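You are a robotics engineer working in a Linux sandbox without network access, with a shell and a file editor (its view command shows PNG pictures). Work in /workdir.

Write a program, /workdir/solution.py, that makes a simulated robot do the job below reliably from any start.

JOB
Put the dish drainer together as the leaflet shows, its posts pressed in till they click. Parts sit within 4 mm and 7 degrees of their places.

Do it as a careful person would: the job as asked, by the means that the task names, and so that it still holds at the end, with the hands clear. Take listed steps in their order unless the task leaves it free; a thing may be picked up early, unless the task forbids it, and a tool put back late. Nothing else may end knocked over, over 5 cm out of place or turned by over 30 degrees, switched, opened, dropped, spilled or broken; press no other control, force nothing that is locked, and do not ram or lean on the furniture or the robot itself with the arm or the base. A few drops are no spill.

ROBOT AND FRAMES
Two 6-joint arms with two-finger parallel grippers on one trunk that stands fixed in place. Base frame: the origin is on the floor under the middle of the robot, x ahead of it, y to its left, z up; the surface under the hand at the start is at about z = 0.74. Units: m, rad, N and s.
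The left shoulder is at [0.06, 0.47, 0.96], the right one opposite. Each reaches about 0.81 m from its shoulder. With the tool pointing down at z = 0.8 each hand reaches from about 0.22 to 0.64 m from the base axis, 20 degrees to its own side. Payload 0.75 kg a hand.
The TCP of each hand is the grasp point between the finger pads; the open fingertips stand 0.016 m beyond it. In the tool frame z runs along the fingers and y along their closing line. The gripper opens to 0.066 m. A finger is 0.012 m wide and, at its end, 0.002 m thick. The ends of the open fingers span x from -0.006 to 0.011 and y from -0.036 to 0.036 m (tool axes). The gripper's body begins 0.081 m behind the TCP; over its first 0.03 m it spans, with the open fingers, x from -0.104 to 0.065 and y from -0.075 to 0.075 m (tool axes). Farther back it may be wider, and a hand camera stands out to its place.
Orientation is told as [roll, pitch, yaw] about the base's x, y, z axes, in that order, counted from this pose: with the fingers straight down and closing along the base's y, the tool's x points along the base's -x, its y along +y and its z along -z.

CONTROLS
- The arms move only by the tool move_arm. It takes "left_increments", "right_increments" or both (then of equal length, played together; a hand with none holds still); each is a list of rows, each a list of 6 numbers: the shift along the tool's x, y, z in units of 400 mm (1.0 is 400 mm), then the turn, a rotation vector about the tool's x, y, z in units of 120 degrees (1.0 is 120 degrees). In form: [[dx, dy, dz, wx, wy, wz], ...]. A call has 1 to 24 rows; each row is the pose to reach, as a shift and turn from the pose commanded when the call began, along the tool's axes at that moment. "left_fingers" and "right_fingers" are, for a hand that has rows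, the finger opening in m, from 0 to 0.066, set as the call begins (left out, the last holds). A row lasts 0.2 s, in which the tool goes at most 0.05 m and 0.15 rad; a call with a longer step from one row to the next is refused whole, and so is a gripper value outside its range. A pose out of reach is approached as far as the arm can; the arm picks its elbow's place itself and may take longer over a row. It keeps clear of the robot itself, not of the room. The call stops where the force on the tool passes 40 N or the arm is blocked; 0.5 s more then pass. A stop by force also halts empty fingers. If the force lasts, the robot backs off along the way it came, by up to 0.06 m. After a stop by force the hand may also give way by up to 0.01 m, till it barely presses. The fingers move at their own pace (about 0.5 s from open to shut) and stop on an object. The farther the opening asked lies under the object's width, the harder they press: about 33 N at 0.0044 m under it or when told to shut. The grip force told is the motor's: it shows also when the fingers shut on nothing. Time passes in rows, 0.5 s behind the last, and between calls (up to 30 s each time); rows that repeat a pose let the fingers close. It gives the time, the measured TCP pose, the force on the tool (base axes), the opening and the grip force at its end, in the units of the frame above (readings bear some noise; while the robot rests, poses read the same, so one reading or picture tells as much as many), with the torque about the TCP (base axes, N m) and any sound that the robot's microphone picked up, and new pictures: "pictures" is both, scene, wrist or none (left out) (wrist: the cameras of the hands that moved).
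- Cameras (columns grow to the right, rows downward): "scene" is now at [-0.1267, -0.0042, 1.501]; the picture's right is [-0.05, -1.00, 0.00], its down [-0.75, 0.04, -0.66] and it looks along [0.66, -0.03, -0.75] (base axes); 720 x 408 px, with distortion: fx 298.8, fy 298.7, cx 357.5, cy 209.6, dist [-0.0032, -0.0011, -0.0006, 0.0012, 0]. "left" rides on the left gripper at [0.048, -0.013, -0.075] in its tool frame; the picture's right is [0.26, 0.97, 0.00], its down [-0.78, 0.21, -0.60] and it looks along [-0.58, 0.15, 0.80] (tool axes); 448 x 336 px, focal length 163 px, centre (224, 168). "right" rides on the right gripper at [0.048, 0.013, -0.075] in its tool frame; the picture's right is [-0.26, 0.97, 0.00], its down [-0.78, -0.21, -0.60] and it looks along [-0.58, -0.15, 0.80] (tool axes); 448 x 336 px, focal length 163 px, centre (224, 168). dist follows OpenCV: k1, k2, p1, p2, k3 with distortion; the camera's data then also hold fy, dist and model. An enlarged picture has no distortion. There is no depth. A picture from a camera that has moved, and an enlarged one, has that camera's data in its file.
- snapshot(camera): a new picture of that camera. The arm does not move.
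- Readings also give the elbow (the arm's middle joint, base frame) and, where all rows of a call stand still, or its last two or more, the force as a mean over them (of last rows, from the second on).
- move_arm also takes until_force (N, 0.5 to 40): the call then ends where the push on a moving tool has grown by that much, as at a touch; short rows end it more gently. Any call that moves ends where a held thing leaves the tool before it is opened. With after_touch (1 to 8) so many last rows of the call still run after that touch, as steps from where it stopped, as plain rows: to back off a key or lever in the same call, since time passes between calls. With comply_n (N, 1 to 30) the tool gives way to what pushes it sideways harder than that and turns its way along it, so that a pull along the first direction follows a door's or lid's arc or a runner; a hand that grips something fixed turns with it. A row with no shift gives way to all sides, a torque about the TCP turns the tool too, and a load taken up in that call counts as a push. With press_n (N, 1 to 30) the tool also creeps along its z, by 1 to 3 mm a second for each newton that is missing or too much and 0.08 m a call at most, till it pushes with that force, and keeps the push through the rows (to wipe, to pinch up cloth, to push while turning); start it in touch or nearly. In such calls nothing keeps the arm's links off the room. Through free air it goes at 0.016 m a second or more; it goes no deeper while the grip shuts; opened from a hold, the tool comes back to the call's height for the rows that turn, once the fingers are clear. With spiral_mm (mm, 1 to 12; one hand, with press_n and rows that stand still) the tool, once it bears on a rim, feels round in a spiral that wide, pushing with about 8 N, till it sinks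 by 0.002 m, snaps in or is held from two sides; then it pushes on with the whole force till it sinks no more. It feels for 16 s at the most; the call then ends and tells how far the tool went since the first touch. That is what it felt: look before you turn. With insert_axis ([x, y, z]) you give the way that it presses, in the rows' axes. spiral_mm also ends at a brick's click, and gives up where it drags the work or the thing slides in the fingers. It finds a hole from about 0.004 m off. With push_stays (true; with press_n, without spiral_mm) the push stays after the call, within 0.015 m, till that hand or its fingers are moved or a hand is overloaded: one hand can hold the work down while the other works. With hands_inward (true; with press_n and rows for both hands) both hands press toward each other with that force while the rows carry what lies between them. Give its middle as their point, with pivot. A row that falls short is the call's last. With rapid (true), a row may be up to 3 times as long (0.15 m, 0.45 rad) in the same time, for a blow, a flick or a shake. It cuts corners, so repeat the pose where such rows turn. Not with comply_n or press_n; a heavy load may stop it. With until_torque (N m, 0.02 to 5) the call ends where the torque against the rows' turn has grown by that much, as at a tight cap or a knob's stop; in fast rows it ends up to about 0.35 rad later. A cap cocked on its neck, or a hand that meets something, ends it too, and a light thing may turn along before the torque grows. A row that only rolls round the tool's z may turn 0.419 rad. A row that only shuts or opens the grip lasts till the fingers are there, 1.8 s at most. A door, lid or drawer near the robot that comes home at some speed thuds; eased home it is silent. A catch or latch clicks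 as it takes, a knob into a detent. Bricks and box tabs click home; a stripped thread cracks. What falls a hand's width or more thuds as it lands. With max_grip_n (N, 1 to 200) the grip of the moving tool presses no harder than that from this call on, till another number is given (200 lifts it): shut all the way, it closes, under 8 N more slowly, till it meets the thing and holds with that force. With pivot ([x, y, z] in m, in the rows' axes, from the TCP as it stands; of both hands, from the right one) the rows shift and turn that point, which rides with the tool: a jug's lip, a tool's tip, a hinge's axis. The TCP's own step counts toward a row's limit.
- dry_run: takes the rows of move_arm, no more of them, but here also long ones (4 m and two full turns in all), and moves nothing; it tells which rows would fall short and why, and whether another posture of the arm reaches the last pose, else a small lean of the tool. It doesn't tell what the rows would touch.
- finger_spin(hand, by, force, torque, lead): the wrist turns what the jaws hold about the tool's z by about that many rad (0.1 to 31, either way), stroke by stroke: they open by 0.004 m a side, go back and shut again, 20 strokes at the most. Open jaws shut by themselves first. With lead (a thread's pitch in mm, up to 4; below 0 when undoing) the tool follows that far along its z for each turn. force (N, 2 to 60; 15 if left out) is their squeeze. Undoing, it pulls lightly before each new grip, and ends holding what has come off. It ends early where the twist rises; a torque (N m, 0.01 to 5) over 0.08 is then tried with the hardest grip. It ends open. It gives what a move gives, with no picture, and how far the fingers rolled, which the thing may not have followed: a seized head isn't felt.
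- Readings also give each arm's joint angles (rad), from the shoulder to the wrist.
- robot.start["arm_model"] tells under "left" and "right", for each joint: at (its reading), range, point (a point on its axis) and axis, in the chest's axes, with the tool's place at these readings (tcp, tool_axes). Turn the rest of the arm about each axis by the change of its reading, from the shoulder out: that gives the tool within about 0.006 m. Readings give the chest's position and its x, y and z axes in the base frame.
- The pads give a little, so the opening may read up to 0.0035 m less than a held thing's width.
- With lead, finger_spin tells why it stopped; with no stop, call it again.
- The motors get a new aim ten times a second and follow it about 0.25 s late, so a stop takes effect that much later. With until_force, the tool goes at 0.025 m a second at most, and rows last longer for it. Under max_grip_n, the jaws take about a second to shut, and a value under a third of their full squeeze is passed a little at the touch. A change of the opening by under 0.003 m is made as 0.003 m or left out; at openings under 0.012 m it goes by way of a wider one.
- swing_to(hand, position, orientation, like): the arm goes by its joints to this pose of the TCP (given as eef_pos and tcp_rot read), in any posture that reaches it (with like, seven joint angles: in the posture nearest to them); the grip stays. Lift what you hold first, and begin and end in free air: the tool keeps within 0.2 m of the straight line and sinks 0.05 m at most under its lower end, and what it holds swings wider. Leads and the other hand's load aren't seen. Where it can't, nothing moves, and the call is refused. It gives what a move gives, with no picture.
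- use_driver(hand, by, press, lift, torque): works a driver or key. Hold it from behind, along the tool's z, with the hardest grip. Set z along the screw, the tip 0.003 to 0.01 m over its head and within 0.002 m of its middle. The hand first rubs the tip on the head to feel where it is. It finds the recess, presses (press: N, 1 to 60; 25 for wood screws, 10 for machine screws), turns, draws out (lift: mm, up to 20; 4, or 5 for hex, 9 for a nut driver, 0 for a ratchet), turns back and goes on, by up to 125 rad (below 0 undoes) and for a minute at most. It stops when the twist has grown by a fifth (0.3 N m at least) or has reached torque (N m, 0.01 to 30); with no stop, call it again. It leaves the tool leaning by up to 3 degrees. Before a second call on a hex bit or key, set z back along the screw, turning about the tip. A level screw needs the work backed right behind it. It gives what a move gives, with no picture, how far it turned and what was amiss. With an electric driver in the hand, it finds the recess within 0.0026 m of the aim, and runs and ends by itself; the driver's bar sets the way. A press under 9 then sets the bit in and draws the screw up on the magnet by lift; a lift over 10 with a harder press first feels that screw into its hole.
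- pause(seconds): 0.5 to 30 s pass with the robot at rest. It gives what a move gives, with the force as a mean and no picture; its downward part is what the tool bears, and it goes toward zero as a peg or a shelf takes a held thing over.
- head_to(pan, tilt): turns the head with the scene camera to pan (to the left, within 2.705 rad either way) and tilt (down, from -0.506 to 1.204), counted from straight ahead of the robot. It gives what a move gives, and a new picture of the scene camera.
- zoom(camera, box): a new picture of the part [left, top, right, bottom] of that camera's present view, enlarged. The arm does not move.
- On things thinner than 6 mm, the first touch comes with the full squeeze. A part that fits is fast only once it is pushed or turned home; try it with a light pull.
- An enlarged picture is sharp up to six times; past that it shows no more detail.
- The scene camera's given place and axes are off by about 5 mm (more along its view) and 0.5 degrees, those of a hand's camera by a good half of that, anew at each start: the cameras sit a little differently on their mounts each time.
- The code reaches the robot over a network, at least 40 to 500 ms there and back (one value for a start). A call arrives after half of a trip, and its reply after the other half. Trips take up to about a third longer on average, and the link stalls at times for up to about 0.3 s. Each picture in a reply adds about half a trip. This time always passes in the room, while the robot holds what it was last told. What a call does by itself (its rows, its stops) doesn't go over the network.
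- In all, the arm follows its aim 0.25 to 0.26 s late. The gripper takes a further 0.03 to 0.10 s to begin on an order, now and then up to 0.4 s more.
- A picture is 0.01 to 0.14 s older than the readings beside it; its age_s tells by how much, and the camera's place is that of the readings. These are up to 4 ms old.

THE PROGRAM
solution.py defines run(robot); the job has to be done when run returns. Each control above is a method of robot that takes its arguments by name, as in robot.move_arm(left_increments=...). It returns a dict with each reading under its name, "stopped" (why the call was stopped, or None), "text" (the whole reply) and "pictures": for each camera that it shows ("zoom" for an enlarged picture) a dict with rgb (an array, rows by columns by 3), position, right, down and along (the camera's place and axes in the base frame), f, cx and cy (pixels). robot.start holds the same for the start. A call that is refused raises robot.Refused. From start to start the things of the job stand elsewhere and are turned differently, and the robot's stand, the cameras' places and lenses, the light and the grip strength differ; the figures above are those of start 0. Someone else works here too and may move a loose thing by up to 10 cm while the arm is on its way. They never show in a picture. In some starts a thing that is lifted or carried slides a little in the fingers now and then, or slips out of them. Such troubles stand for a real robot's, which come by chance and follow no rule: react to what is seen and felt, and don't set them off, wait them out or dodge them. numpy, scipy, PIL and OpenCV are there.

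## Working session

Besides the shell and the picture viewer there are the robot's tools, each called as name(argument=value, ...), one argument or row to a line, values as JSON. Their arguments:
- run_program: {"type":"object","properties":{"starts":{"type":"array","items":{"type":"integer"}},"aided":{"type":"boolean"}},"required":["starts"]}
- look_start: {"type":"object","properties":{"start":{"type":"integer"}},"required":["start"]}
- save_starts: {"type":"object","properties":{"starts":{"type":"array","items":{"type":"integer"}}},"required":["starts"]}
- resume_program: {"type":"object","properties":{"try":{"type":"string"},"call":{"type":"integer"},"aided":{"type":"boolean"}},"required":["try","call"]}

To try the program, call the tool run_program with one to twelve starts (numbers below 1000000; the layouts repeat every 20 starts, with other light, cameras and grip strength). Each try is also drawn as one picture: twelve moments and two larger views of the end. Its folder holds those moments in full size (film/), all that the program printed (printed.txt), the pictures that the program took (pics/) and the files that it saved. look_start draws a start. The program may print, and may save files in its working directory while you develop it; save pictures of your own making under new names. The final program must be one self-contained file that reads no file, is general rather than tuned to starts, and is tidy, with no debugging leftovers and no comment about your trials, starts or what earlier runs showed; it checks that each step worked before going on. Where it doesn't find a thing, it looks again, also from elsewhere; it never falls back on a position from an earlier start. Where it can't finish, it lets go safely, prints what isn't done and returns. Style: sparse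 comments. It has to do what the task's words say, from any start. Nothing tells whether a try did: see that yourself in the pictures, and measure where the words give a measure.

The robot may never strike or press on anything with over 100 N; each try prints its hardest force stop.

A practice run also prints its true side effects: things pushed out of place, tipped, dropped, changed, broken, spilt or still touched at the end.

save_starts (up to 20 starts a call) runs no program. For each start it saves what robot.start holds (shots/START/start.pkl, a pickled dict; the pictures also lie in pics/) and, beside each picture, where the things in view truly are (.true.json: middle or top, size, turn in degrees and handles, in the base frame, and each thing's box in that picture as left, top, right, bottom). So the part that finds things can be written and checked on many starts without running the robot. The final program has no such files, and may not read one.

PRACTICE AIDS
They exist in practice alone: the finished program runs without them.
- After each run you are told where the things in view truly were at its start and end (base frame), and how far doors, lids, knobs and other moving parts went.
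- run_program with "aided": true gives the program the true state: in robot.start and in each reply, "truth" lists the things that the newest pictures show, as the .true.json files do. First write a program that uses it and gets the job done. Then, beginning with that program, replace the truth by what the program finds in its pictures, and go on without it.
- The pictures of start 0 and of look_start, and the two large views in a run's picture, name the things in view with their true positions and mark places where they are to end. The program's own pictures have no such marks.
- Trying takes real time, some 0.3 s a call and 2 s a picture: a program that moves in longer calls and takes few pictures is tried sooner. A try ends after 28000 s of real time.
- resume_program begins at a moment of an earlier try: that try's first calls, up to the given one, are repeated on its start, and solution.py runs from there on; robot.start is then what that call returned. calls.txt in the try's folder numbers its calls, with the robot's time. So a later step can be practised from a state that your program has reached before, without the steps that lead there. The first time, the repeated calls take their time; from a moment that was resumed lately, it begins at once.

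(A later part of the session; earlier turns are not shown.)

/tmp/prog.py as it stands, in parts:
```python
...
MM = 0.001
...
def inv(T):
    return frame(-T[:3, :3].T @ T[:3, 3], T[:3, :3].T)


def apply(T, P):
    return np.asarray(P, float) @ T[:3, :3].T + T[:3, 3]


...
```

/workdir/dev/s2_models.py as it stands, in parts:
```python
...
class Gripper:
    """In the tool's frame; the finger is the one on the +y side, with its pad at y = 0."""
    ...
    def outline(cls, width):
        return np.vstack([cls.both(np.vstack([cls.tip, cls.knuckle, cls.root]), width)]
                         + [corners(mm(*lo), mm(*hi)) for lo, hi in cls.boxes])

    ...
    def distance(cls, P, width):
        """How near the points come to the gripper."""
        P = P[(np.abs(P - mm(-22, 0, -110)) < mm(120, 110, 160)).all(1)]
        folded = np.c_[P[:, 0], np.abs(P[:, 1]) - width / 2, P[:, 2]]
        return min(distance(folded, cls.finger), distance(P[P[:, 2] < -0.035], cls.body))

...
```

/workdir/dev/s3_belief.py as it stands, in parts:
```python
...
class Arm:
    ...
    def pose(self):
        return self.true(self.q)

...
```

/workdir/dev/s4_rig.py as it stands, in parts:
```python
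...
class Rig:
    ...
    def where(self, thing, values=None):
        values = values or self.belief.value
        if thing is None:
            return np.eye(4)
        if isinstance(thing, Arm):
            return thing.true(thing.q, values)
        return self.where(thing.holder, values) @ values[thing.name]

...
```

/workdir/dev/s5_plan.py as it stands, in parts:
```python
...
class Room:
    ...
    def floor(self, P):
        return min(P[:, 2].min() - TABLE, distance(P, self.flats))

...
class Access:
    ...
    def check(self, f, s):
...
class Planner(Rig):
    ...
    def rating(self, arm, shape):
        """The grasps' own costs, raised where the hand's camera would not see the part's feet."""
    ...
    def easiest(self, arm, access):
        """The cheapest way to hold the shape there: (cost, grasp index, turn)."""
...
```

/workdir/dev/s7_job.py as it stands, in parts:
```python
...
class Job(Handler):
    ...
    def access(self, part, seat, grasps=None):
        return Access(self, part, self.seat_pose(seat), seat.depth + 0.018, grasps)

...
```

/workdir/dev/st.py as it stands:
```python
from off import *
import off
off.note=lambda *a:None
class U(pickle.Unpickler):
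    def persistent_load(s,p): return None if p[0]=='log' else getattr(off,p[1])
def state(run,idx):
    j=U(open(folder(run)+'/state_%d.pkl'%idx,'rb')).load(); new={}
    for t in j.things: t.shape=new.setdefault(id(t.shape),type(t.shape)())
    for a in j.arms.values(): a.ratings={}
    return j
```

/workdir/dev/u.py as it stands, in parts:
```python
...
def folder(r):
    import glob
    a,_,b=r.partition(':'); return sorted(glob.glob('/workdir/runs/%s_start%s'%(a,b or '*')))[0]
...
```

```bash
cd /workdir/dev; cat s7_job.py
```

```text
# ---------------------------------------------------------------- handling parts

class Handler(Finder):
    def views_of(self, arm, near, wide):
        return [self.zoom(arm.name, near, 0.012), self.zoom("scene", wide)]

    def grip_play(self, part, shift_mm, turn_deg):
        """A covariance for a held part that moves about the pads, by amounts along the tool's axes."""
        L = np.eye(6)
        L[:3, 3:] = np.cross(np.eye(3), self.foot(part) - part.grasp.pad).T
        return L @ np.diag(spread_of(shift_mm, turn_deg) ** 2) @ L.T

    def foot(self, part):
        return self.belief.value[part.name][:3, 3]

    def tool_for(self, part, seat, turn, height):
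        return self.seat_pose(seat) @ frame(height * EZ) @ turn @ inv(self.belief.value[part.name])

    def standing(self, part, seat):
        """How far the part is off the seat: sideways at its foot, in height, and in tilt."""
        D = inv(self.seat_pose(seat)) @ self.where(part)
        ends = part.shape.hull[part.shape.hull[:, 2] < 4 * MM] if part.shape.folds < 4 else np.zeros((1, 3))
        side = min(norm((apply(D, ends) - apply(turn, ends))[:, :2]).max() for turn in part.shape.turns)
        return side, D[2, 3], tilt_of(D)

    def sits(self, part, seat, height=0.004):
        return (np.array(self.standing(part, seat)) < (0.004, height, 6.5 * DEG)).all()

    def follow_host(self, views, host):
        if host and not self.observe(views, host, self.play(host, (0.5, 0.5, 0.1), (0, 0, 0.2)), self.play(host, (4, 4, 0.1), (0, 0, 2))):
            raise Trouble("the %s has been moved" % host.name, host)

    def approach(self, arm, part, grasp, hold):
        """Hovers before the part and measures it; False if it stands elsewhere than planned."""
        planned, host = self.hull(part), part.holder
        hover = along(self.where(part) @ hold, -BACK)
        self.travel(arm, hover, 0.066 if Room(self, arm).clearance(hover, 0.066) > 0.012 else max(grasp.opening, 0.03))
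        views = self.views_of(arm, planned, np.vstack([planned, self.hull(host)]) if host else planned)
        self.follow_host(views[1:], host)
        if not self.observe(views, part, self.play(part, 1, 1), self.play(part, 5, 5)):
            raise Trouble("the %s is not where it was" % part.name, part)
        return norm(self.hull(part) - planned).max() < 0.012

    def withdraw(self, arm, grasp):
        self.relax(arm)
        self.grip(arm, grasp.opening, 3)
        self.glide(arm, along(arm.pose, -BACK), grasp.pad, 0.02, 0.006)

    def take_hold(self, arm, part, grasp, hold):
        T, pad = self.where(part) @ hold, frame(grasp.pad)
        self.grip(arm, grasp.opening, 2)
        if self.glide(arm, along(T, -0.025), grasp.pad) or norm(arm.force) < 12:
            self.glide(arm, T, grasp.pad, 0.009, 0.002)
        miss = arm.miss(T, grasp.pad)
        if norm(miss[:3]) < 5 * MM:
            self.grip(arm, 0.0, 5)
        note("  grip %.1f" % (arm.width / MM), miss[:3] / MM, miss[3:] / DEG)  # DEV
        if not max(grasp.width - 4.5 * MM, 0.8 * MM) < arm.width < grasp.width + 3 * MM:
            self.withdraw(arm, grasp)
            raise Trouble("the hand did not get hold of the %s" % part.name, part)
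        off = untwist(inv(arm.pose @ pad) @ T @ pad) * (1, 0, 1, 0, 1, 0)
        self.put(part, arm.pose @ pad @ twist(off) @ inv(hold @ pad), np.zeros(6), arm)
        part.grasp = grasp
        self.belief.loosen(part.name, self.grip_play(part, (1.2, 0.5, 1.2), 2.0))

    def release(self, part, seat):
        """Lets go of a part that is borne by the seat."""
        arm = part.holder
        self.put(part, self.seated(part, seat) if self.sits(part, seat, 0.008) else self.where(part), spread_of(1.5, 1.5), seat.host)
        part.seat = seat if seat.host else None
        self.withdraw(arm, part.grasp)
        if not self.confirm(part, arm) or (part.seat and not self.sits(part, seat, 0.008)):
            raise Trouble("the %s is not seen in its place" % part.name, part)
        note("PLACED", part.name, np.array(self.standing(part, seat)) / (MM, MM, DEG))  # DEV

    def comes_along(self, arm, seat):
        """Whether the seat's host has been lifted off the table."""
        host, saved, before = seat.host, self.belief.snapshot(), self.seat_pose(seat)
        views = self.views_of(arm, apply(before, corners(mm(-70, -70, 0), mm(70, 70, 25))), self.hull(host))
        seen = self.observe(views, host, self.play(host, (2, 2, 6), (2, 2, 1), seat.pose[:3, 3]))
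        moved = gap(before, self.seat_pose(seat))
        note("  host moved", moved[:3] / MM, moved[3:] / DEG)  # DEV
        self.belief.restore(saved)
        return not seen or moved[2] > 4.5 * MM

    def draw_out(self, part):
        """Lifts the part out of its seat in short steps, and puts it back if it binds there."""
        arm, seat, foot = part.holder, part.seat, self.foot(part)
        self.relax(arm)
        start, axis = arm.pose, self.seat_pose(seat)[:3, 2]
        drag, checks = 5.5, [0.012, seat.depth + 0.006]
        for _ in range(20 + int(seat.depth / 0.002)):
            miss = arm.miss(start, foot)
            height = -miss[:3] @ axis
            note("  draw h %.1f" % (height / MM), miss[:2] / MM, miss[3:] / DEG, arm.force, arm.lead * 1e3)  # DEV
            if height > checks[0] or (-arm.force[2] > drag and height > 0.005):
                if self.comes_along(arm, seat):
                    break
                drag, checks = max(drag, 1 - arm.force[2]), [h for h in checks if h > height]
                if not checks:
                    part.seat = None
                    return
            wish = 0.6 * miss
            wish[:3] += axis * (0.6 * height + 0.004)
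            if self.nudge(arm, arm.step_for(wish, foot), 2):
                break
        self.sink(arm, start, foot)
        self.release(part, seat)
        raise Trouble("the %s binds in its seat" % part.name, part)

    def look_at_seat(self, part, seat):
        arm = part.holder
        near = np.vstack([self.hull(part), apply(self.seat_pose(seat), corners(mm(-45, -55, 15), mm(45, 55, 15)))])
        views = self.views_of(arm, near, near) + [self.zoom(self.other(arm).name, near)]
        self.follow_host(views, seat.host)
        if not self.observe(views, part, self.grip_play(part, (0.5, 0.2, 0.5), 1.0), self.grip_play(part, (4, 0.5, 4), (5, 8, 5)),
                            self.grip_play(part, (6, 0.5, 6), (12, 20, 8))):
            raise Trouble("the %s is not seen in the hand" % part.name, part)
        note("  standing", np.array(self.standing(part, seat)) / (MM, MM, DEG))  # DEV

    def feed(self, part, seat, turn):
        """Lowers the part onto its seat's mouth, steering its foot; True once it has sunk in."""
        arm, borne = part.holder, 0
        span = 0.0 if part.shape.folds > 2 else norm(part.shape.feet[:, :2]).max()
        steer = spread_of(0.3, (4, 4, 0.3 * MM / max(span, 0.003) / DEG))
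        for k in range(30):
            foot = self.foot(part)
            miss = arm.miss(self.tool_for(part, seat, turn, seat.depth), foot)
            over, off, bears = -miss[2], norm(miss[:2]) + span * abs(miss[5]), arm.force[2] > 4.5
            note("  feed over %.1f off %.1f" % (over / MM, off / MM), miss[:2] / MM, miss[3:] / DEG, arm.force, arm.lead * 1e3)  # DEV
            if over < -0.0045:
                return True
            borne += bears
            if borne > 9:
                break
            if bears and borne == 3:
                self.look_at_seat(part, seat)
                continue
            step = (1.0 if bears else 0.45) * arm.step_for(miss * (1, 1, 0, 1, 1, 1), foot, steer * (1, 1, 20, 1, 1, 1), (2e-3, 1e-5, 1e-5, 0.02, 0.02, 0.02))
            if not bears and (over < 0 or off < 1.2 * MM + 0.25 * over + 0.1 * MM * k):
                step += arm.step_for(np.r_[-1.5 * MM * EZ, 0, 0, 0], foot)
            if self.nudge(arm, step, 2):
                break
        return False

    def sink(self, arm, T, point, short=-0.003):
        """Lowers the tool's `point` till it is borne, which should be with the tool at T, or is only `short` above."""
        self.relax(arm)
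        for _ in range(int(norm(arm.miss(T, point)[:3]) / 0.005) + 8):
            miss = arm.miss(T, point)
            note("  sink h %.1f" % (-miss[2] / MM), miss[:2] / MM, miss[3:] / DEG, arm.force)  # DEV
            if arm.force[2] > (4.5 if -miss[2] < 0.004 else 9) or -miss[2] < short:
                break
            wish = 0.4 * miss
            wish[2] = np.clip(0.6 * miss[2], -0.008, -0.002)
            if self.nudge(arm, arm.step_for(wish, point), 2):
                break

    def press(self, arm, point, clicks):
        """Pushes the tool's `point` straight down till a further click is heard or the fingers slide."""
        top = start = apply(arm.pose, point)
        for _ in range(16):
            here = apply(arm.pose, point)
            note("  press", (here - top) / MM, arm.force, arm.lead * 1e3)  # DEV
            if self.clicks > clicks or arm.force[2] > 33 or start[2] - here[2] > 0.004 or norm(here - top) > 0.008:
                break
            if arm.force[2] < 4:
                start = here
            sideways = 0.4 * arm.force[:2] * (arm.force[2] > 4) - 600 * (here - top)[:2]
            if self.push(arm, point, np.r_[sideways, -4]):
                break
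        return self.clicks > clicks

    def insert(self, part, seat, turn, click):
        """Puts the held part into the seat; a post is pressed home if `click`, and else left loose."""
        arm, clicks = part.holder, self.clicks
        self.travel(arm, self.tool_for(part, seat, turn, seat.depth + 0.018))
        for _ in range(4):
            self.look_at_seat(part, seat)
            self.glide(arm, self.tool_for(part, seat, turn, seat.depth + 0.008), self.foot(part), 0.008, 0.002)
            if not seat.depth:
                break
            if self.feed(part, seat, turn):
                self.look_at_seat(part, seat)
                if self.sits(part, seat, seat.depth - 0.003):
                    break
            self.relax(arm)
            self.glide(arm, raised(arm.pose, 0.014), self.foot(part))
        else:
            raise Trouble("the %s does not go in" % part.name, part)
        seated = self.tool_for(part, seat, turn, 0.0)
        if click:
            self.sink(arm, seated, self.foot(part), 0.002)
            self.press(arm, self.foot(part), clicks)
        elif part.shape.pokes:
            self.glide(arm, raised(seated, 0.005), self.foot(part), 0.003, 0.002)
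        else:
            self.sink(arm, seated, self.foot(part))
        part.clicked = self.clicks > clicks
        self.release(part, seat)

    def poke(self, post):
        """Presses a post that stands loose in its socket home from above."""
        access = Access(self, post, self.where(post), 0.01, post.shape.pokes)
        cost, f, s, arm = min((self.easiest(arm, access) + (arm,) for arm in self.arms.values()), key=lambda o: o[0])
        note("POKE", post.name, arm.name, cost, f)  # DEV
        if np.isinf(cost):
            raise Trouble("no hand reaches the head of the %s" % post.name)
        grasp, hold, clicks = access.grasps[f], access.holds[f, s], self.clicks
        self.park(self.other(arm))
        if self.approach(arm, post, grasp, hold):
            T = self.where(post) @ hold
            self.grip(arm, grasp.opening, 5)
            self.glide(arm, raised(T, 0.007), grasp.pad, 0.012, 0.0015)
            self.sink(arm, T, grasp.pad)
            post.clicked = self.press(arm, grasp.pad, clicks)
            self.relax(arm)
            self.glide(arm, along(raised(arm.pose, 0.01), -0.03), grasp.pad, 0.015, 0.006)


# ---------------------------------------------------------------- the job

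class Job(Handler):
    def __init__(self, robot):
        super().__init__(robot)
        self.base = self.add("base", Base())
        self.hoop_board, self.post_board = self.add("hoop board", HoopBoard()), self.add("post board", PostBoard())
        self.cup, self.dish = self.add("cutlery cup", Cup()), self.add("sponge dish", Dish())
        self.racks = {}
        hoops = self.stock("hoop", Hoop(), [Seat(self.hoop_board, *p, 10, 26) for p in HoopBoard.HOOPS])
        dividers = self.stock("divider", Divider(), [Seat(self.post_board, *p, 10, 17) for p in PostBoard.DIVIDERS])
        posts = self.stock("post", Post(), [Seat(self.post_board, *p, 12, 16) for p in PostBoard.POSTS])
        self.steps = [
            (hoops, [Seat(self.base, *p, Base.FLOOR, 18) for p in Base.HOOPS]),
            ([self.dish], [Seat(self.base, *Base.PEGS, Base.FLOOR, 12)]),
            ([self.cup], [Seat(self.base, *Base.WELL, Base.FLOOR, 14)]),
            (dividers, [Seat(self.cup, 0, y, 4, 76) for y in Cup.SLOTS]),
            (posts, [Seat(self.base, *p, 11, 13) for p in Base.POSTS])]
        self.places = {part: seats for parts, seats in self.steps for part in parts}

    def add(self, name, shape):
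        thing = Thing(name, shape)
        self.belief.put(name, np.eye(4), np.zeros(6))
        self.things.append(thing)
        return thing

    def stock(self, name, shape, seats):
        parts = [self.add("%s %d" % (name, k + 1), shape) for k in range(len(seats))]
        for part, seat in zip(parts, seats):
            part.holder, part.seat, self.racks[part] = seat.host, seat, seats
            self.belief.put(part.name, seat.pose, spread_of((0.7, 0.7, 0.3), 1.0))
        return parts

    def survey(self):
        arms = list(self.arms.values())
        self.send({arm: arm.rows(self.joint_line(arm, arm.q, arm.joints(self.parking(arm))[0])) for arm in arms}, width=0.066)
        self.scene = View(self.take(self.robot.head_to(pan=0.0, tilt=0.95))["pictures"]["scene"])
        views = self.overview()
        for thing in (self.base, self.cup, self.post_board, self.dish, self.hoop_board):
            self.locate(thing, views)
        if not self.base.known:
            self.search(self.base)
        self.fence()
        for arm in arms:
            self.calibrate(arm)
            self.park(arm)

    def fence(self):
        """Keeps the hands off the wall on the left and off the leaflet behind the base."""
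        left = self.arms["left"]
        if self.hoop_board.known:
            left.wall = max(left.wall, self.hull(self.hoop_board)[:, 1].max() + 0.07)
        far, y = self.hull(self.base)[:, 0].max() + 0.015, self.where(self.base)[1, 3]
        self.keep_out = [solid([(far + d + 0.42 * z, y + s, TABLE + z) for d in (0, 0.3) for s in (-0.2, 0.35) for z in (0, 0.28)])]

    def calibrate(self, arm):
        """Learns the arm's joint offsets from pictures of the base taken in different postures."""
        self.calibrate_fingers(arm)
        for k, (yaw, lean, side) in enumerate(((0, 0, 0), (-60, 25, 0), (60, 20, -50), (0, 25, 40))):
            base = self.where(self.base)
            way = base[:3, 3] - arm.chain.shoulder
            out = np.arctan2(way[1], way[0])
            tip = out + side * DEG * arm.out
            R = rot(lean * DEG * np.array([np.sin(tip), -np.cos(tip), 0])) @ rot((out + yaw * DEG * arm.out) * EZ) @ DOWN
            gaze = R @ unit((-0.33, 0, 1))
            height = 0.19 if k == 0 else 0.15
            T = frame(base[:3, 3] + gaze * (height + 0.05) / gaze[2] - R @ arm.mount[:3, 3], R)
            T[2, 3] = TABLE + height
            while np.isinf(arm.comfort(T)[1]) and norm(T[:2, 3] - arm.chain.shoulder[:2]) > 0.3:
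                T[:2, 3] -= 0.01 * unit(T[:2, 3] - arm.chain.shoulder[:2])
            while Room(self, arm).clearance(T, 0.066) < 0.035 and T[2, 3] < 1.0:
                T = raised(T, 0.01)
            if np.isfinite(arm.comfort(T)[1]):
                self.travel(arm, T, margin=0.035)
                self.observe([self.zoom(arm.name, self.hull(self.base))], self.base, self.play(self.base, (0.2, 0.2, 0), 0))

    def park(self, arm):
        """Takes the hand aside, to where its camera sees the base from the side."""
        x, y, z = self.where(self.base)[:3, 3]
        T = self.aimed(arm, np.array([min(x - 0.08, 0.38), np.clip(y + arm.out * 0.36, -0.42, 0.42), 1.03]), np.array([x, y, z + 0.03]))
        self.go(arm, self.parking(arm) if T is None else T)

    def vacant(self, part, seats):
        return [s for s in seats if not any(t.seat is s for t in self.things if t is not part)]

    def done(self, part):
        return part.known and part.seat in self.places[part] and (part.clicked if part.shape.pokes else self.sits(part, part.seat))

    def table_spots(self, part):
        """Bare places on the table near the middle, where the part fits upright."""
        view, room = self.zoom("scene", corners((0.15, -0.3, TABLE), (0.65, 0.3, TABLE))), Room(self, None, [part])
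        shoulders = np.array([arm.chain.shoulder for arm in self.arms.values()])
        low, high = part.shape.hull.min(0), part.shape.hull.max(0)
        patch = np.array([(x, y, 0) for x in np.linspace(low[0] - 0.01, high[0] + 0.01, 7) for y in np.linspace(low[1] - 0.01, high[1] + 0.01, 9)])

        def colours(P):
            uv = view.project(P)
            return view.logs()[tuple(uv[view.inside(uv)].astype(int).T[::-1])]
        bare = np.median(colours(apply(self.where(self.base), frame_edges(176, 121, 0)[:, :3])), 0)
        spots = []
        for x, y in sorted(np.mgrid[0.21:0.6:0.015, -0.3:0.3:0.03].reshape(2, -1).T, key=lambda p: norm(shoulders[:, :2] - p).max()):
            for yaw in np.arange(0, np.pi, np.pi / 4):
                P = apply(flat(x, y, TABLE, yaw), patch)
                tint = colours(P) - bare
                plain = len(tint) == len(P) and tint.mean(1).min() > -0.55 and np.ptp(tint, axis=1).max() < 0.25
                if plain and distance(P, room.flats) > 0.002 and all(norm(s.pose[:2, 3] - (x, y)) > 0.04 or yaw_of(s.pose) != yaw for s in spots):
                    spots.append(Seat(None, x / MM, y / MM, TABLE / MM, 0, yaw))
            if len(spots) > 11:
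                break
        return spots

    def stops(self, part, seat):
        """The seat, then the places where the part can stand on its way there, each with the cost of going on."""
        yield seat, 0.0
        stages = self.vacant(part, self.racks[part] + self.places[part]) if part in self.racks else self.table_spots(part)
        target = self.access(part, seat)
        for stage in stages:
            if stage not in (seat, part.seat) and (part.shape.pokes or stage not in self.places[part]):
                between = self.access(part, stage)
                onward = min(self.direct(arm, part.shape, between, target)[0] for arm in self.arms.values())
                if np.isfinite(onward):
                    yield stage, onward + 1.5

    def access(self, part, seat, grasps=None):
        return Access(self, part, self.seat_pose(seat), seat.depth + 0.018, grasps)

    def plan(self, part, seat):
        """The cheapest way to pick the part up for the seat: (cost, grasp index, turn, arm)."""
        source = Access(self, part, self.where(part), part.seat.depth + 0.012 if part.seat else 0.02)
        best = (np.inf,)
        for stop, onward in self.stops(part, seat):
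            target = self.access(part, stop)
            for arm in self.arms.values():
                cost, f, s = self.direct(arm, part.shape, source, target)
                if cost + onward < best[0]:
                    best = cost + onward, f, s, arm
            if best[0] < 2.5:
                break
        return best

    def fetch(self, parts, seat):
        for part in parts:
            cost, *choice = self.plan(part, seat)
            if choice:
                break
        else:
            raise Trouble("no hand can bring the %s to its place" % part.name)
        (f, s, arm), shape, clicks = choice, part.shape, self.clicks
        grasp = shape.grasps[f]
        hold = shape.turns[s] @ grasp.pose
        note("FETCH", part.name, arm.name, "%.2f lean %.0f" % (cost, np.arccos(-(self.where(part) @ hold)[2, 2]) / DEG), grasp.pose[:3, 3] / MM)  # DEV
        self.park(self.other(arm))
        if not self.approach(arm, part, grasp, hold) or self.done(part):
            return
        try:
            self.take_hold(arm, part, grasp, hold)
            if shape.pokes and self.clicks > clicks:
                part.clicked = True
                return self.release(part, part.seat)
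            if part.seat:
                self.draw_out(part)
        except Trouble:
            self.rating(arm, shape)[f] += 0.5
            raise
        self.glide(arm, raised(arm.pose, 0.012), self.foot(part), 0.012, 0.004)

    def deliver(self, part, seat):
        """Puts the held part into the seat, or somewhere to be gripped anew."""
        arm, grasp, best = part.holder, copy.copy(part.grasp), (np.inf,)
        grasp.pose, grasp.cost = inv(self.belief.value[part.name]), 0.0
        for stop, onward in self.stops(part, seat):
            cost, _, s = self.easiest(arm, self.access(part, stop, [grasp]))
            if cost + onward < best[0]:
                best = cost + onward, stop, part.shape.turns[s]
            if best[0] < 2.5:
                break
        note("DELIVER", part.name, "%.2f" % best[0], best[1:] and best[1] is seat)  # DEV
        if np.isinf(best[0]):
            raise Trouble("the %s cannot be brought to its place" % part.name, part)
        self.park(self.other(arm))
        self.insert(part, *best[1:], click=bool(part.shape.pokes) and best[1] is seat)

    def advance(self, parts, seats):
        """One move towards filling the first open seat."""
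        seat = next(s for s in seats if not any(p.seat is s and self.done(p) for p in parts))
        todo = sorted((p for p in parts if not self.done(p)),
                      key=lambda p: (not isinstance(p.holder, Arm), p.seat is not seat, norm(self.where(p)[:3, 3] - self.where(self.base)[:3, 3])))
        part = todo[0]
        if isinstance(part.holder, Arm):
            self.deliver(part, seat)
        elif part.shape.pokes and part.seat is seat and self.sits(part, seat, 0.006):
            self.poke(part)
        else:
            self.fetch(todo[:1] if part.seat is seat else todo, seat)

    def recover(self, thing):
        """Finds a thing again: where it was, in a seat nearby, or anywhere on the table."""
        if thing.known and (self.confirm(thing) or self.look_closer(thing)):
            return
        last = self.where(thing)
        for seat in self.vacant(thing, self.racks.get(thing, []) + self.places.get(thing, [])):
            if seat.host.known and norm(self.seat_pose(seat)[:2, 3] - last[:2, 3]) < 0.015:
                self.put(thing, self.seat_pose(seat), spread_of((1, 1, 3), 2), seat.host)
                thing.seat = seat
                if self.confirm(thing) or self.look_closer(thing):
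                    return
        self.put(thing, last, spread_of(5, 5))
        thing.known, thing.clicked, thing.seat = False, False, None
        self.search(thing)
        note("FOUND", thing.name, self.where(thing)[:3, 3], rotvec(self.where(thing)[:3, :3]) / DEG)  # DEV

    def regroup(self, doubted):
        """Takes the hands aside and checks the doubted things and all that stands free."""
        for arm in self.arms.values():
            self.go(arm, self.parking(arm), 0.04)
        for thing in self.things:
            if not isinstance(thing.holder, Arm) and (thing.holder is None or thing in doubted):
                self.recover(thing)

    def fill(self, parts, seats):
        source = self.where(parts[0])[:3, 3]
        shoulder = min((arm.chain.shoulder for arm in self.arms.values()), key=lambda p: norm(p - source))
        seats = sorted(seats, key=lambda s: -norm(self.seat_pose(s)[:3, 3] - shoulder))
        doubted, troubles = [t for t in self.things if not t.known], 0
        for _ in range(12 + 8 * len(parts)):
            try:
                if doubted:
                    self.regroup(doubted)
                    doubted = []
                if all(map(self.done, parts)):
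                    return
                checkpoint(self)  # DEV
                self.advance(parts, seats)
            except Trouble as trouble:
                note("TROUBLE", trouble)  # DEV
                doubted, troubles = doubted + [trouble.thing], troubles + 1
                if troubles > 3 + len(parts):
                    raise
        raise Trouble("the step takes too many moves")

    def assemble(self):
        if not self.base.known:  # DEV
            self.survey()
        for _ in range(2):
            for parts, seats in self.steps:
                self.fill(parts, seats)
            self.regroup(list(self.places))
            if all(map(self.done, self.places)):
                break


def run(robot):
    Job(robot).assemble()
```

```bash
cd /workdir/dev; cat b2.py off.py | head -120; cat > f8.py <<'E'
from st import *
import glob
run='023:38'
idx=sorted(int(s.split('_')[-1][:-4]) for s in glob.glob(folder(run)+'/state_*.pkl'))[-2]
j=state(run,idx); p=j.dish
tgt=j.access(p,j.places[p][0])
for a in j.arms.values():
    print(a.name,j.easiest(a,tgt))
a=j.arms['right']
for f,g in enumerate(p.shape.grasps):
    if f%2 or abs(g.pose[2,2])<0.97: continue
    T=tgt.tools[f,0]
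    cl=[(round(Gripper.distance(apply(inv(T),apply(j.where(th),th.shape.cloud)),g.opening)/MM,1),th.name) for th in j.things if th is not p]; cl.append((round(tgt.room.floor(apply(T,Gripper.outline(g.opening)))/MM,1),'floor'))
    tgt.check(f,0); tgt.check(f,1)
    print(f,g.pose[:3,3]/MM,g.cost,sorted(cl)[:2],tgt.fit[f],tgt.reach[a][f],j.rating(a,p.shape)[f])
E
python f8.py
```

```text
# offline planner check from true layouts
from off import *
import json
import off
def setup(n):
    st=pickle.load(open(f'/workdir/shots/{n}/start.pkl','rb')); j=Job(Fake(st))
    tr={}
    for f in glob.glob(f'/workdir/shots/{n}/pics/*.true.json'):
        d=json.load(open(f)); d=d if isinstance(d,list) else d.get('things',d.get('truth'))
        for t in d: tr[(t['name'],tuple(t['centre']))]=t
    N=lambda s:[t for t in tr.values() if s in t['name']]
    z=np.zeros(6)
    j.put(j.base,tp(N('drainer')[0]),z); j.put(j.cup,tp(N('cutlery')[0]),z); j.put(j.dish,tp(N('sponge')[0]),z)
    h=N('plate hoop'); c=np.mean([t['centre'] for t in h],0); j.put(j.hoop_board,flat(c[0],c[1],.74,h[0]['yaw']*DEG),z)
    d=N('divider'); c=np.mean([t['centre'] for t in d],0); j.put(j.post_board,flat(c[0],c[1],.74,d[0]['yaw']*DEG)@frame(mm(88,47,0)),z)
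    for t in j.things: t.known=True
    for a in j.arms.values(): a.q=a.joints(frame(np.array(j.PARK)*(1,a.out,1),DOWN))[0]
    j.fence()
    return j
out=[]
def lean(T): return np.arccos(-T[2,2])/DEG
class J(Job):
    def follow(s,arm,path,**k):
        arm.q=path[-1]
        if k.get('width') is not None: arm.width=k['width']
    def overview(s): s.scene.camera='scene'; return [s.scene]*3
    def zoom(s,*a): s.scene.camera='scene'; return s.scene
    def observe(s,*a,**k): return True
    def take_hold(s,arm,part,g,hold):
        T=s.where(part)@hold; arm.q=arm.joints(T)[0]; arm.width=g.width
        s.put(part,s.where(part),np.zeros(6),arm); part.grasp=g
        out.append(' '+part.name[0]+':'+arm.name[0].upper()+'%.0f'%lean(T)+('w' if g.width<.004 and part in(s.cup,s.dish) else ''))
    def draw_out(s,part):
        arm=part.holder; arm.q=arm.joints(raised(arm.pose,part.seat.depth+.006))[0]; part.seat=None
    def glide(s,arm,T,*a): arm.q=arm.joints(T)[0]; return True
    def sink(s,arm,T,*a): arm.q=arm.joints(T)[0]
    def feed(s,part,seat,turn): part.holder.q=part.holder.joints(s.tool_for(part,seat,turn,seat.depth-.005))[0]; return True
    def grip(s,arm,w,rows=0): arm.width=w
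    def press(s,arm,p,c):
        if s.held(arm) and POKE: return False
        if not s.held(arm): out.append('!'+arm.name[0].upper()+'%.0f'%lean(arm.pose))
        s.clicks+=1; return True
    def release(s,part,seat):
        if seat not in s.places[part] or part.shape.pokes and not part.clicked and not POKE: out.append('>'+(seat.host.name[0] if seat.host else str(seat.pose[:2,3])))
        Job.release(s,part,seat)
def quiet(*a):
    NOTES.append(' '.join(map(str,a)))
    if a[0]=='TROUBLE': out.append(' ?'+str(a[1]))
off.note=quiet
POKE='p' in sys.argv
if __name__=='__main__':
  for n in [int(a) for a in sys.argv[1:] if a.isdigit()]:
    j=setup(n); j.__class__=J; out.clear(); t=time.time()
    try: j.assemble()
    except Trouble as e: out.append(' !!'+str(e))
    print(n,''.join(out),'%.0fs'%(time.time()-t),flush=True)
  if 'v' in sys.argv: print('\n'.join(NOTES))
# offline helpers: exec the program parts into one namespace
import pickle,glob,sys,numpy as np,cv2,time
from u import folder,load,pics,save,tile,draw,indexed
src=''.join(open('/workdir/dev/'+f).read() for f in ('s1_core.py','s2_models.py','s3_belief.py','s4_rig.py','s5_plan.py','s6_find.py','s7_job.py','d_log.py'))
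open('/tmp/prog.py','w').write(src); exec(compile(src,'/tmp/prog.py','exec'),globals())
np.set_printoptions(precision=2,suppress=True,linewidth=200)
class Fake:
    def __init__(s,start): s.start=start
def replay(L,upto=None,job=None):
    """job with the logged belief at each call; views by call index"""
    g=job or Job(Fake(L[0][2])); out={}; by={t.name:t for t in g.things}; by.update(g.arms)
    for i,(n,k,r,v) in enumerate(L):
        if upto is not None and i>upto: break
        if 'left_eef_pos' in r: g.take(r)
        if v:
            g.belief.value.update(v[0])
            for name,(h,kn) in v[1].items(): by[name].holder=by.get(h); by[name].known=kn
        if 'scene' in r.get('pictures',{}): g.scene=View(r['pictures']['scene'])
        for c,p in r.get('pictures',{}).items():
            out[i if i else c]=g.view(k['camera'] if c=='zoom' else c,p)
    return g,out
def overlay(g,view,things,s=2):
    view.pose=g.eye(view.camera); S=[]
    for t in things:
        T=inv(view.pose)@g.where(t); S.append(Sight(view,t.shape.visible,lambda x,T=T:T,g.blockers(view,[t])))
    return draw(S,np.zeros(1),s)
def bright(v,s=1):
    im=v.rgb.astype(float); im=255*(im/np.percentile(im,99.5)).clip(0,1)**0.65
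    return cv2.resize(im.astype(np.uint8),None,fx=s,fy=s,interpolation=cv2.INTER_CUBIC)
def gba(fits,keys,iters=4,reach=2,prior=2.):
    for it in range(iters):
        H=np.eye(len(keys))/prior**2; g=np.zeros(len(keys)); back=[]
        for f in fits:
            f.refine((reach,reach))
            As=[];Bs=[];ds=[];ws=[]
            for s in f.seen():
                A=(s.jacobian(f.x,f.sigma)*s.normal[:,:,None]).sum(1)
                T=s.place(f.x); eye=inv(T)[:3,3]; idx=s.E[:,11].astype(int)
                B=np.zeros((len(A),len(keys)))
                for j,k in enumerate(keys):
                    G[k]+=1e-3; E=s.raw(eye); G[k]-=1e-3
                    B[:,j]=((s.view.pixels(apply(T,E[idx,:3]))-s.uv)*s.normal).sum(1)/1e-3
                d,c=s.offsets(reach); As.append(A);Bs.append(B);ds.append(d);ws.append(c/(1+(d/(.4*reach))**2)**2)
            if not As: continue
            A,B,d,w=np.vstack(As),np.vstack(Bs),np.concatenate(ds),np.concatenate(ws)
            Haa=np.linalg.inv(A.T@(A*w[:,None])+np.eye(A.shape[1])); Hab=A.T@(B*w[:,None])
            back.append((f,Haa@Hab))
            H+=B.T@(B*w[:,None])-Hab.T@Haa@Hab; g+=B.T@(w*d)-Hab.T@Haa@(A.T@(w*d)-f.x/np.where(f.sigma>0,f.sigma,1))
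        dz=np.linalg.solve(H,g)
        for f,M in back: f.x=f.x-(M@dz)*f.sigma
        for k,z in zip(keys,dz): G[k]+=z
    sd=np.sqrt(np.diag(np.linalg.inv(H)))
    print(' '.join('%s=%.2f(%.2f)'%(k,G[k],s) for k,s in zip(keys,sd)),'support',np.array([f.support for f in fits]))
def multi(views,shape,T0,sig,others=(),vs=(0.7,0.25)):
    def vis(eye):
        E=indexed(shape.edges)(eye)
        return E if isinstance(shape,Hoop) else E[~hidden(eye,E[:,:3],shape.solids)]
    S=[]
    for k,v in enumerate(views):
        s=Sight(v,vis,lambda x,k=k,v=v:inv(nudged(v.pose,x[6+6*k:12+6*k]))@nudged(T0,x[:6]),placed(inv(v.pose),list(v.solids)+list(others)))
        s.raw=shape.edges; S.append(s)
    f=Fit(S,np.r_[sig,np.concatenate([spread_of(*vs) if v.camera!='scene' else spread_of(.5,.05) for v in views])])
    f.T=lambda: nudged(T0,f.x[:6])
left (np.float64(3.850555422752485), np.int64(117), np.int64(1))
right (np.float64(3.68511269273747), np.int64(102), np.int64(0))
6 [ 0.   -1.48 22.47] 0.0587755102040815 [(np.float64(-13.2), 'hoop 1'), (np.float64(-3.2), 'base')] [inf inf] [0.02 0.02] 0.0587755102040815
8 [ 0. -3. 22.] 0.0 [(np.float64(-13.3), 'hoop 1'), (np.float64(-2.9), 'base')] [inf inf] [0. 0.] 0.0
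10 [ 0.   -4.39 21.22] 0.0587755102040815 [(np.float64(-13.4), 'hoop 1'), (np.float64(-2.9), 'base')] [inf inf] [0.02 0.02] 0.0587755102040815
24 [23.5  -1.48 26.47] 0.0587755102040815 [(np.float64(-1.5), 'base'), (np.float64(8.9), 'floor')] [inf inf] [0.02 0.02] 0.6587755102040814
26 [23.5 -3.  26. ] 0.0 [(np.float64(-1.2), 'base'), (np.float64(10.0), 'floor')] [inf inf] [0. 0.] 0.6
28 [23.5  -4.39 25.22] 0.0587755102040815 [(np.float64(-1.3), 'base'), (np.float64(9.2), 'floor')] [inf inf] [0.02 0.27] 0.6587755102040814
42 [ 23.5  -28.48  26.47] 0.5987755102040815 [(np.float64(-1.3), 'base'), (np.float64(8.9), 'floor')] [inf inf] [0.02 0.02] 0.5987755102040815
44 [ 23.5 -30.   26. ] 0.54 [(np.float64(-1.3), 'base'), (np.float64(10.0), 'floor')] [inf inf] [0.   0.01] inf
46 [ 23.5  -31.39  25.22] 0.5987755102040815 [(np.float64(-1.1), 'base'), (np.float64(9.2), 'floor')] [inf inf] [0.03 0.97] inf
60 [23.5  25.52 26.47] 0.5987755102040815 [(np.float64(-1.8), 'base'), (np.float64(8.9), 'floor')] [inf inf] [0.01 0.02] inf
62 [23.5 24.  26. ] 0.54 [(np.float64(-1.3), 'base'), (np.float64(10.0), 'floor')] [inf inf] [0. 0.] inf
64 [23.5  22.61 25.22] 0.5987755102040815 [(np.float64(-1.2), 'base'), (np.float64(9.2), 'floor')] [inf inf] [0.02 0.02] inf
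78 [ 1.48 40.5  26.47] 0.3587755102040815 [(np.float64(-1.6), 'hoop 1'), (np.float64(-1.4), 'hoop 2')] [inf inf] [ inf 0.01] 0.3587755102040815
80 [ 3.  40.5 26. ] 0.3 [(np.float64(0.0), 'base'), (np.float64(6.4), 'hoop 1')] [inf inf] [0. 0.] 0.3
82 [ 4.39 40.5  25.22] 0.3587755102040815 [(np.float64(0.0), 'base'), (np.float64(9.2), 'floor')] [inf inf] [0.01 0.02] 0.9587755102040815
96 [-7.52 40.5  26.47] 0.6587755102040814 [(np.float64(-6.8), 'hoop 2'), (np.float64(-0.7), 'hoop 1')] [inf inf] [ inf 0.01] inf
98 [-6.  40.5 26. ] 0.6 [(np.float64(1.8), 'base'), (np.float64(6.4), 'hoop 1')] [3.25 3.25] [0. 0.] inf
100 [-4.61 40.5  25.22] 0.6587755102040814 [(np.float64(2.0), 'base'), (np.float64(9.2), 'floor')] [3.08  inf] [0.01 0.  ] 1.2587755102040814
114 [10.48 40.5  26.47] 0.6587755102040814 [(np.float64(-4.3), 'hoop 1'), (np.float64(0.9), 'base')] [inf inf] [0.6  0.01] 0.6587755102040814
116 [12.  40.5 26. ] 0.6 [(np.float64(1.2), 'base'), (np.float64(6.4), 'hoop 1')] [inf inf] [0. 0.] inf
118 [13.39 40.5  25.22] 0.6587755102040814 [(np.float64(0.5), 'base'), (np.float64(9.2), 'floor')] [inf inf] [0.01 0.16] inf
```

```bash
cd /workdir/dev; cp ../solution.py sol_023.py; cat s1_core.py s2_models.py s3_belief.py s4_rig.py s5_plan.py s6_find.py s7_job.py d_log.py | diff sol_023.py - ; for s in 20 24 29 35 25 33; do python nn.py 023:$s | grep -i "FETCH sponge\|DELIVER sponge\|PLACED sponge\|FETCH cut\|DELIVER cut"; done
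```

```text
640,641c640,642
<         return (fan((23.5, 0, 19), EX, 3, 0.0, pitches, depth=7) + fan((0, 40.5, 19), EY, 3, 0.3, pitches, depth=7)
<                 + fan((0, 0, 15), EX, 50, 0.0, pitches, depth=7))
---
>         pinches = [((23.5, y, 19), EX, abs(y) / 50) for y in (0, -27, 27)] + [((x, 40.5, 19), EY, 0.3 + abs(x) / 30) for x in (0, -9, 9)]
>         return sum((fan(point, closing, 3, cost, pitches, depth=7) for point, closing, cost in pinches),
>                    fan((0, 0, 15), EX, 50, 0.0, pitches, depth=7))
923c924
<             if step[j] > 2e-3 and lead[j] < up - play:
---
>             if step[j] > (8e-4 if j == 1 else 2e-3) and lead[j] < up - play:
1063c1064
<         for _ in range(int(norm(way) / stride) + 5):
---
>         for _ in range(int(norm(way) / stride) + 9):
1183c1184
<     def observe(self, views, thing, *slacks):
---
>     def observe(self, views, thing, *slacks, gain=0.05):
1189c1190
<             if fit.count > 20 and fit.support > (best.support + 0.03 if best else thing.shape.trust):
---
>             if fit.count > 20 and fit.support > (best.support + gain if best else thing.shape.trust):
1227c1228
<             if thing.known and thing not in but and thing.holder is not arm:
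---
>             if thing.known and not any(link in but or link is arm for link in thing.chain()):
1502a1504,1510
>     def seat_pose(self, seat):
>         return self.where(seat.host) @ seat.pose
> 
>     def seated(self, part, seat):
>         """The part's pose if it sat exactly in the seat."""
>         return min(self.seat_pose(seat) @ part.shape.turns, key=lambda T: norm(gap(T, self.where(part))[3:]))
> 
1504c1512
<         """Whether the thing is about where it is believed, as seen from above and by the arm's camera."""
---
>         """Whether the thing is in its seat or about where it is believed, as seen from above and by the arm's camera."""
1507a1516,1521
>         if thing.seat:
>             saved = self.belief.snapshot()
>             self.put(thing, self.seated(thing, thing.seat), spread_of(0.9, 1.0), thing.seat.host)
>             if self.observe(views, thing, None, self.play(thing, 4, 4), gain=0.12):
>                 return True
>             self.belief.restore(saved)
1557,1559d1570
<     def seat_pose(self, seat):
<         return self.where(seat.host) @ seat.pose
< 
1612,1615c1623,1624
<         arm, T, S = part.holder, self.where(part), self.seat_pose(seat)
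<         if self.sits(part, seat, 0.008):
<             T = min(S @ part.shape.turns, key=lambda U: norm(gap(U, T)[3:]))
<         self.put(part, T, spread_of((0.8, 0.8, 1.5), 1.0), seat.host)
---
>         arm = part.holder
>         self.put(part, self.seated(part, seat) if self.sits(part, seat, 0.008) else self.where(part), spread_of(1.5, 1.5), seat.host)
1618c1627
<         if not self.confirm(part, arm):
---
>         if not self.confirm(part, arm) or (part.seat and not self.sits(part, seat, 0.008)):
1630c1639
<         return not seen or moved[2] > 2.5 * MM
---
>         return not seen or moved[2] > 4.5 * MM
1711c1720
<             if self.clicks > clicks or arm.force[2] > 33 or norm(here - start) > 0.0045 or norm(here - top) > 0.008:
---
>             if self.clicks > clicks or arm.force[2] > 33 or start[2] - here[2] > 0.004 or norm(here - top) > 0.008:
1715c1724,1725
<             if self.push(arm, point, np.r_[0.6 * arm.force[:2] * (arm.force[2] > 4), -4]):
---
>             sideways = 0.4 * arm.force[:2] * (arm.force[2] > 4) - 600 * (here - top)[:2]
>             if self.push(arm, point, np.r_[sideways, -4]):
1856c1866
<         view, room = self.overview()[1], Room(self, None, [part])
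---
>         view, room = self.zoom("scene", corners((0.15, -0.3, TABLE), (0.65, 0.3, TABLE))), Room(self, None, [part])
1866c1876
<         for x, y in sorted(np.mgrid[0.24:0.6:0.015, -0.3:0.3:0.03].reshape(2, -1).T, key=lambda p: norm(shoulders[:, :2] - p).max()):
---
>         for x, y in sorted(np.mgrid[0.21:0.6:0.015, -0.3:0.3:0.03].reshape(2, -1).T, key=lambda p: norm(shoulders[:, :2] - p).max()):
1918c1928
<         if not self.approach(arm, part, grasp, hold):
---
>         if not self.approach(arm, part, grasp, hold) or self.done(part):
388 FETCH sponge dish right 0.38 lean 12 [-4.4 40.5 25.2]
403 DELIVER sponge dish 0.01 True
437 PLACED sponge dish [0.6 -0.3 0.4]
437 FETCH cutlery cup right 0.08 lean 4 [0.0 2.1 66.5]
449 DELIVER cutlery cup 0.02 True
391 FETCH sponge dish right 0.30 lean 1 [3.0 40.5 26.0]
405 DELIVER sponge dish 0.01 True
439 PLACED sponge dish [0.2 -0.3 0.6]
439 FETCH cutlery cup right 0.01 lean 9 [0.0 -3.0 66.0]
452 DELIVER cutlery cup 0.00 True
385 FETCH sponge dish right 0.87 lean 12 [23.5 0.1 26.6]
398 DELIVER sponge dish 0.03 True
429 PLACED sponge dish [0.8 -0.1 0.3]
429 FETCH cutlery cup right 0.27 lean 24 [0.0 -1.1 66.9]
442 DELIVER cutlery cup 0.02 True
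397 FETCH sponge dish right 0.66 lean 2 [3.0 40.5 26.0]
410 DELIVER sponge dish 0.00 True
442 PLACED sponge dish [1.5 -0.0 0.8]
442 FETCH cutlery cup right 0.00 lean 0 [0.0 -3.0 66.0]
453 DELIVER cutlery cup 0.00 True
374 FETCH sponge dish right 0.40 lean 11 [-4.4 40.5 25.2]
387 DELIVER sponge dish 0.01 True
419 PLACED sponge dish [1.2 0.4 0.2]
419 FETCH cutlery cup right 0.07 lean 3 [0.0 -2.1 66.5]
431 DELIVER cutlery cup 0.01 True
949 FETCH cutlery cup right 0.81 lean 1 [0.0 3.0 66.0]
977 DELIVER cutlery cup inf ()
983 DELIVER cutlery cup 0.23 True
386 FETCH sponge dish right 0.41 lean 12 [1.5 40.5 26.5]
399 DELIVER sponge dish 0.01 True
433 PLACED sponge dish [0.6 -0.1 0.3]
433 FETCH cutlery cup right 0.16 lean 19 [0.0 3.8 65.3]
444 DELIVER cutlery cup 0.01 True
```

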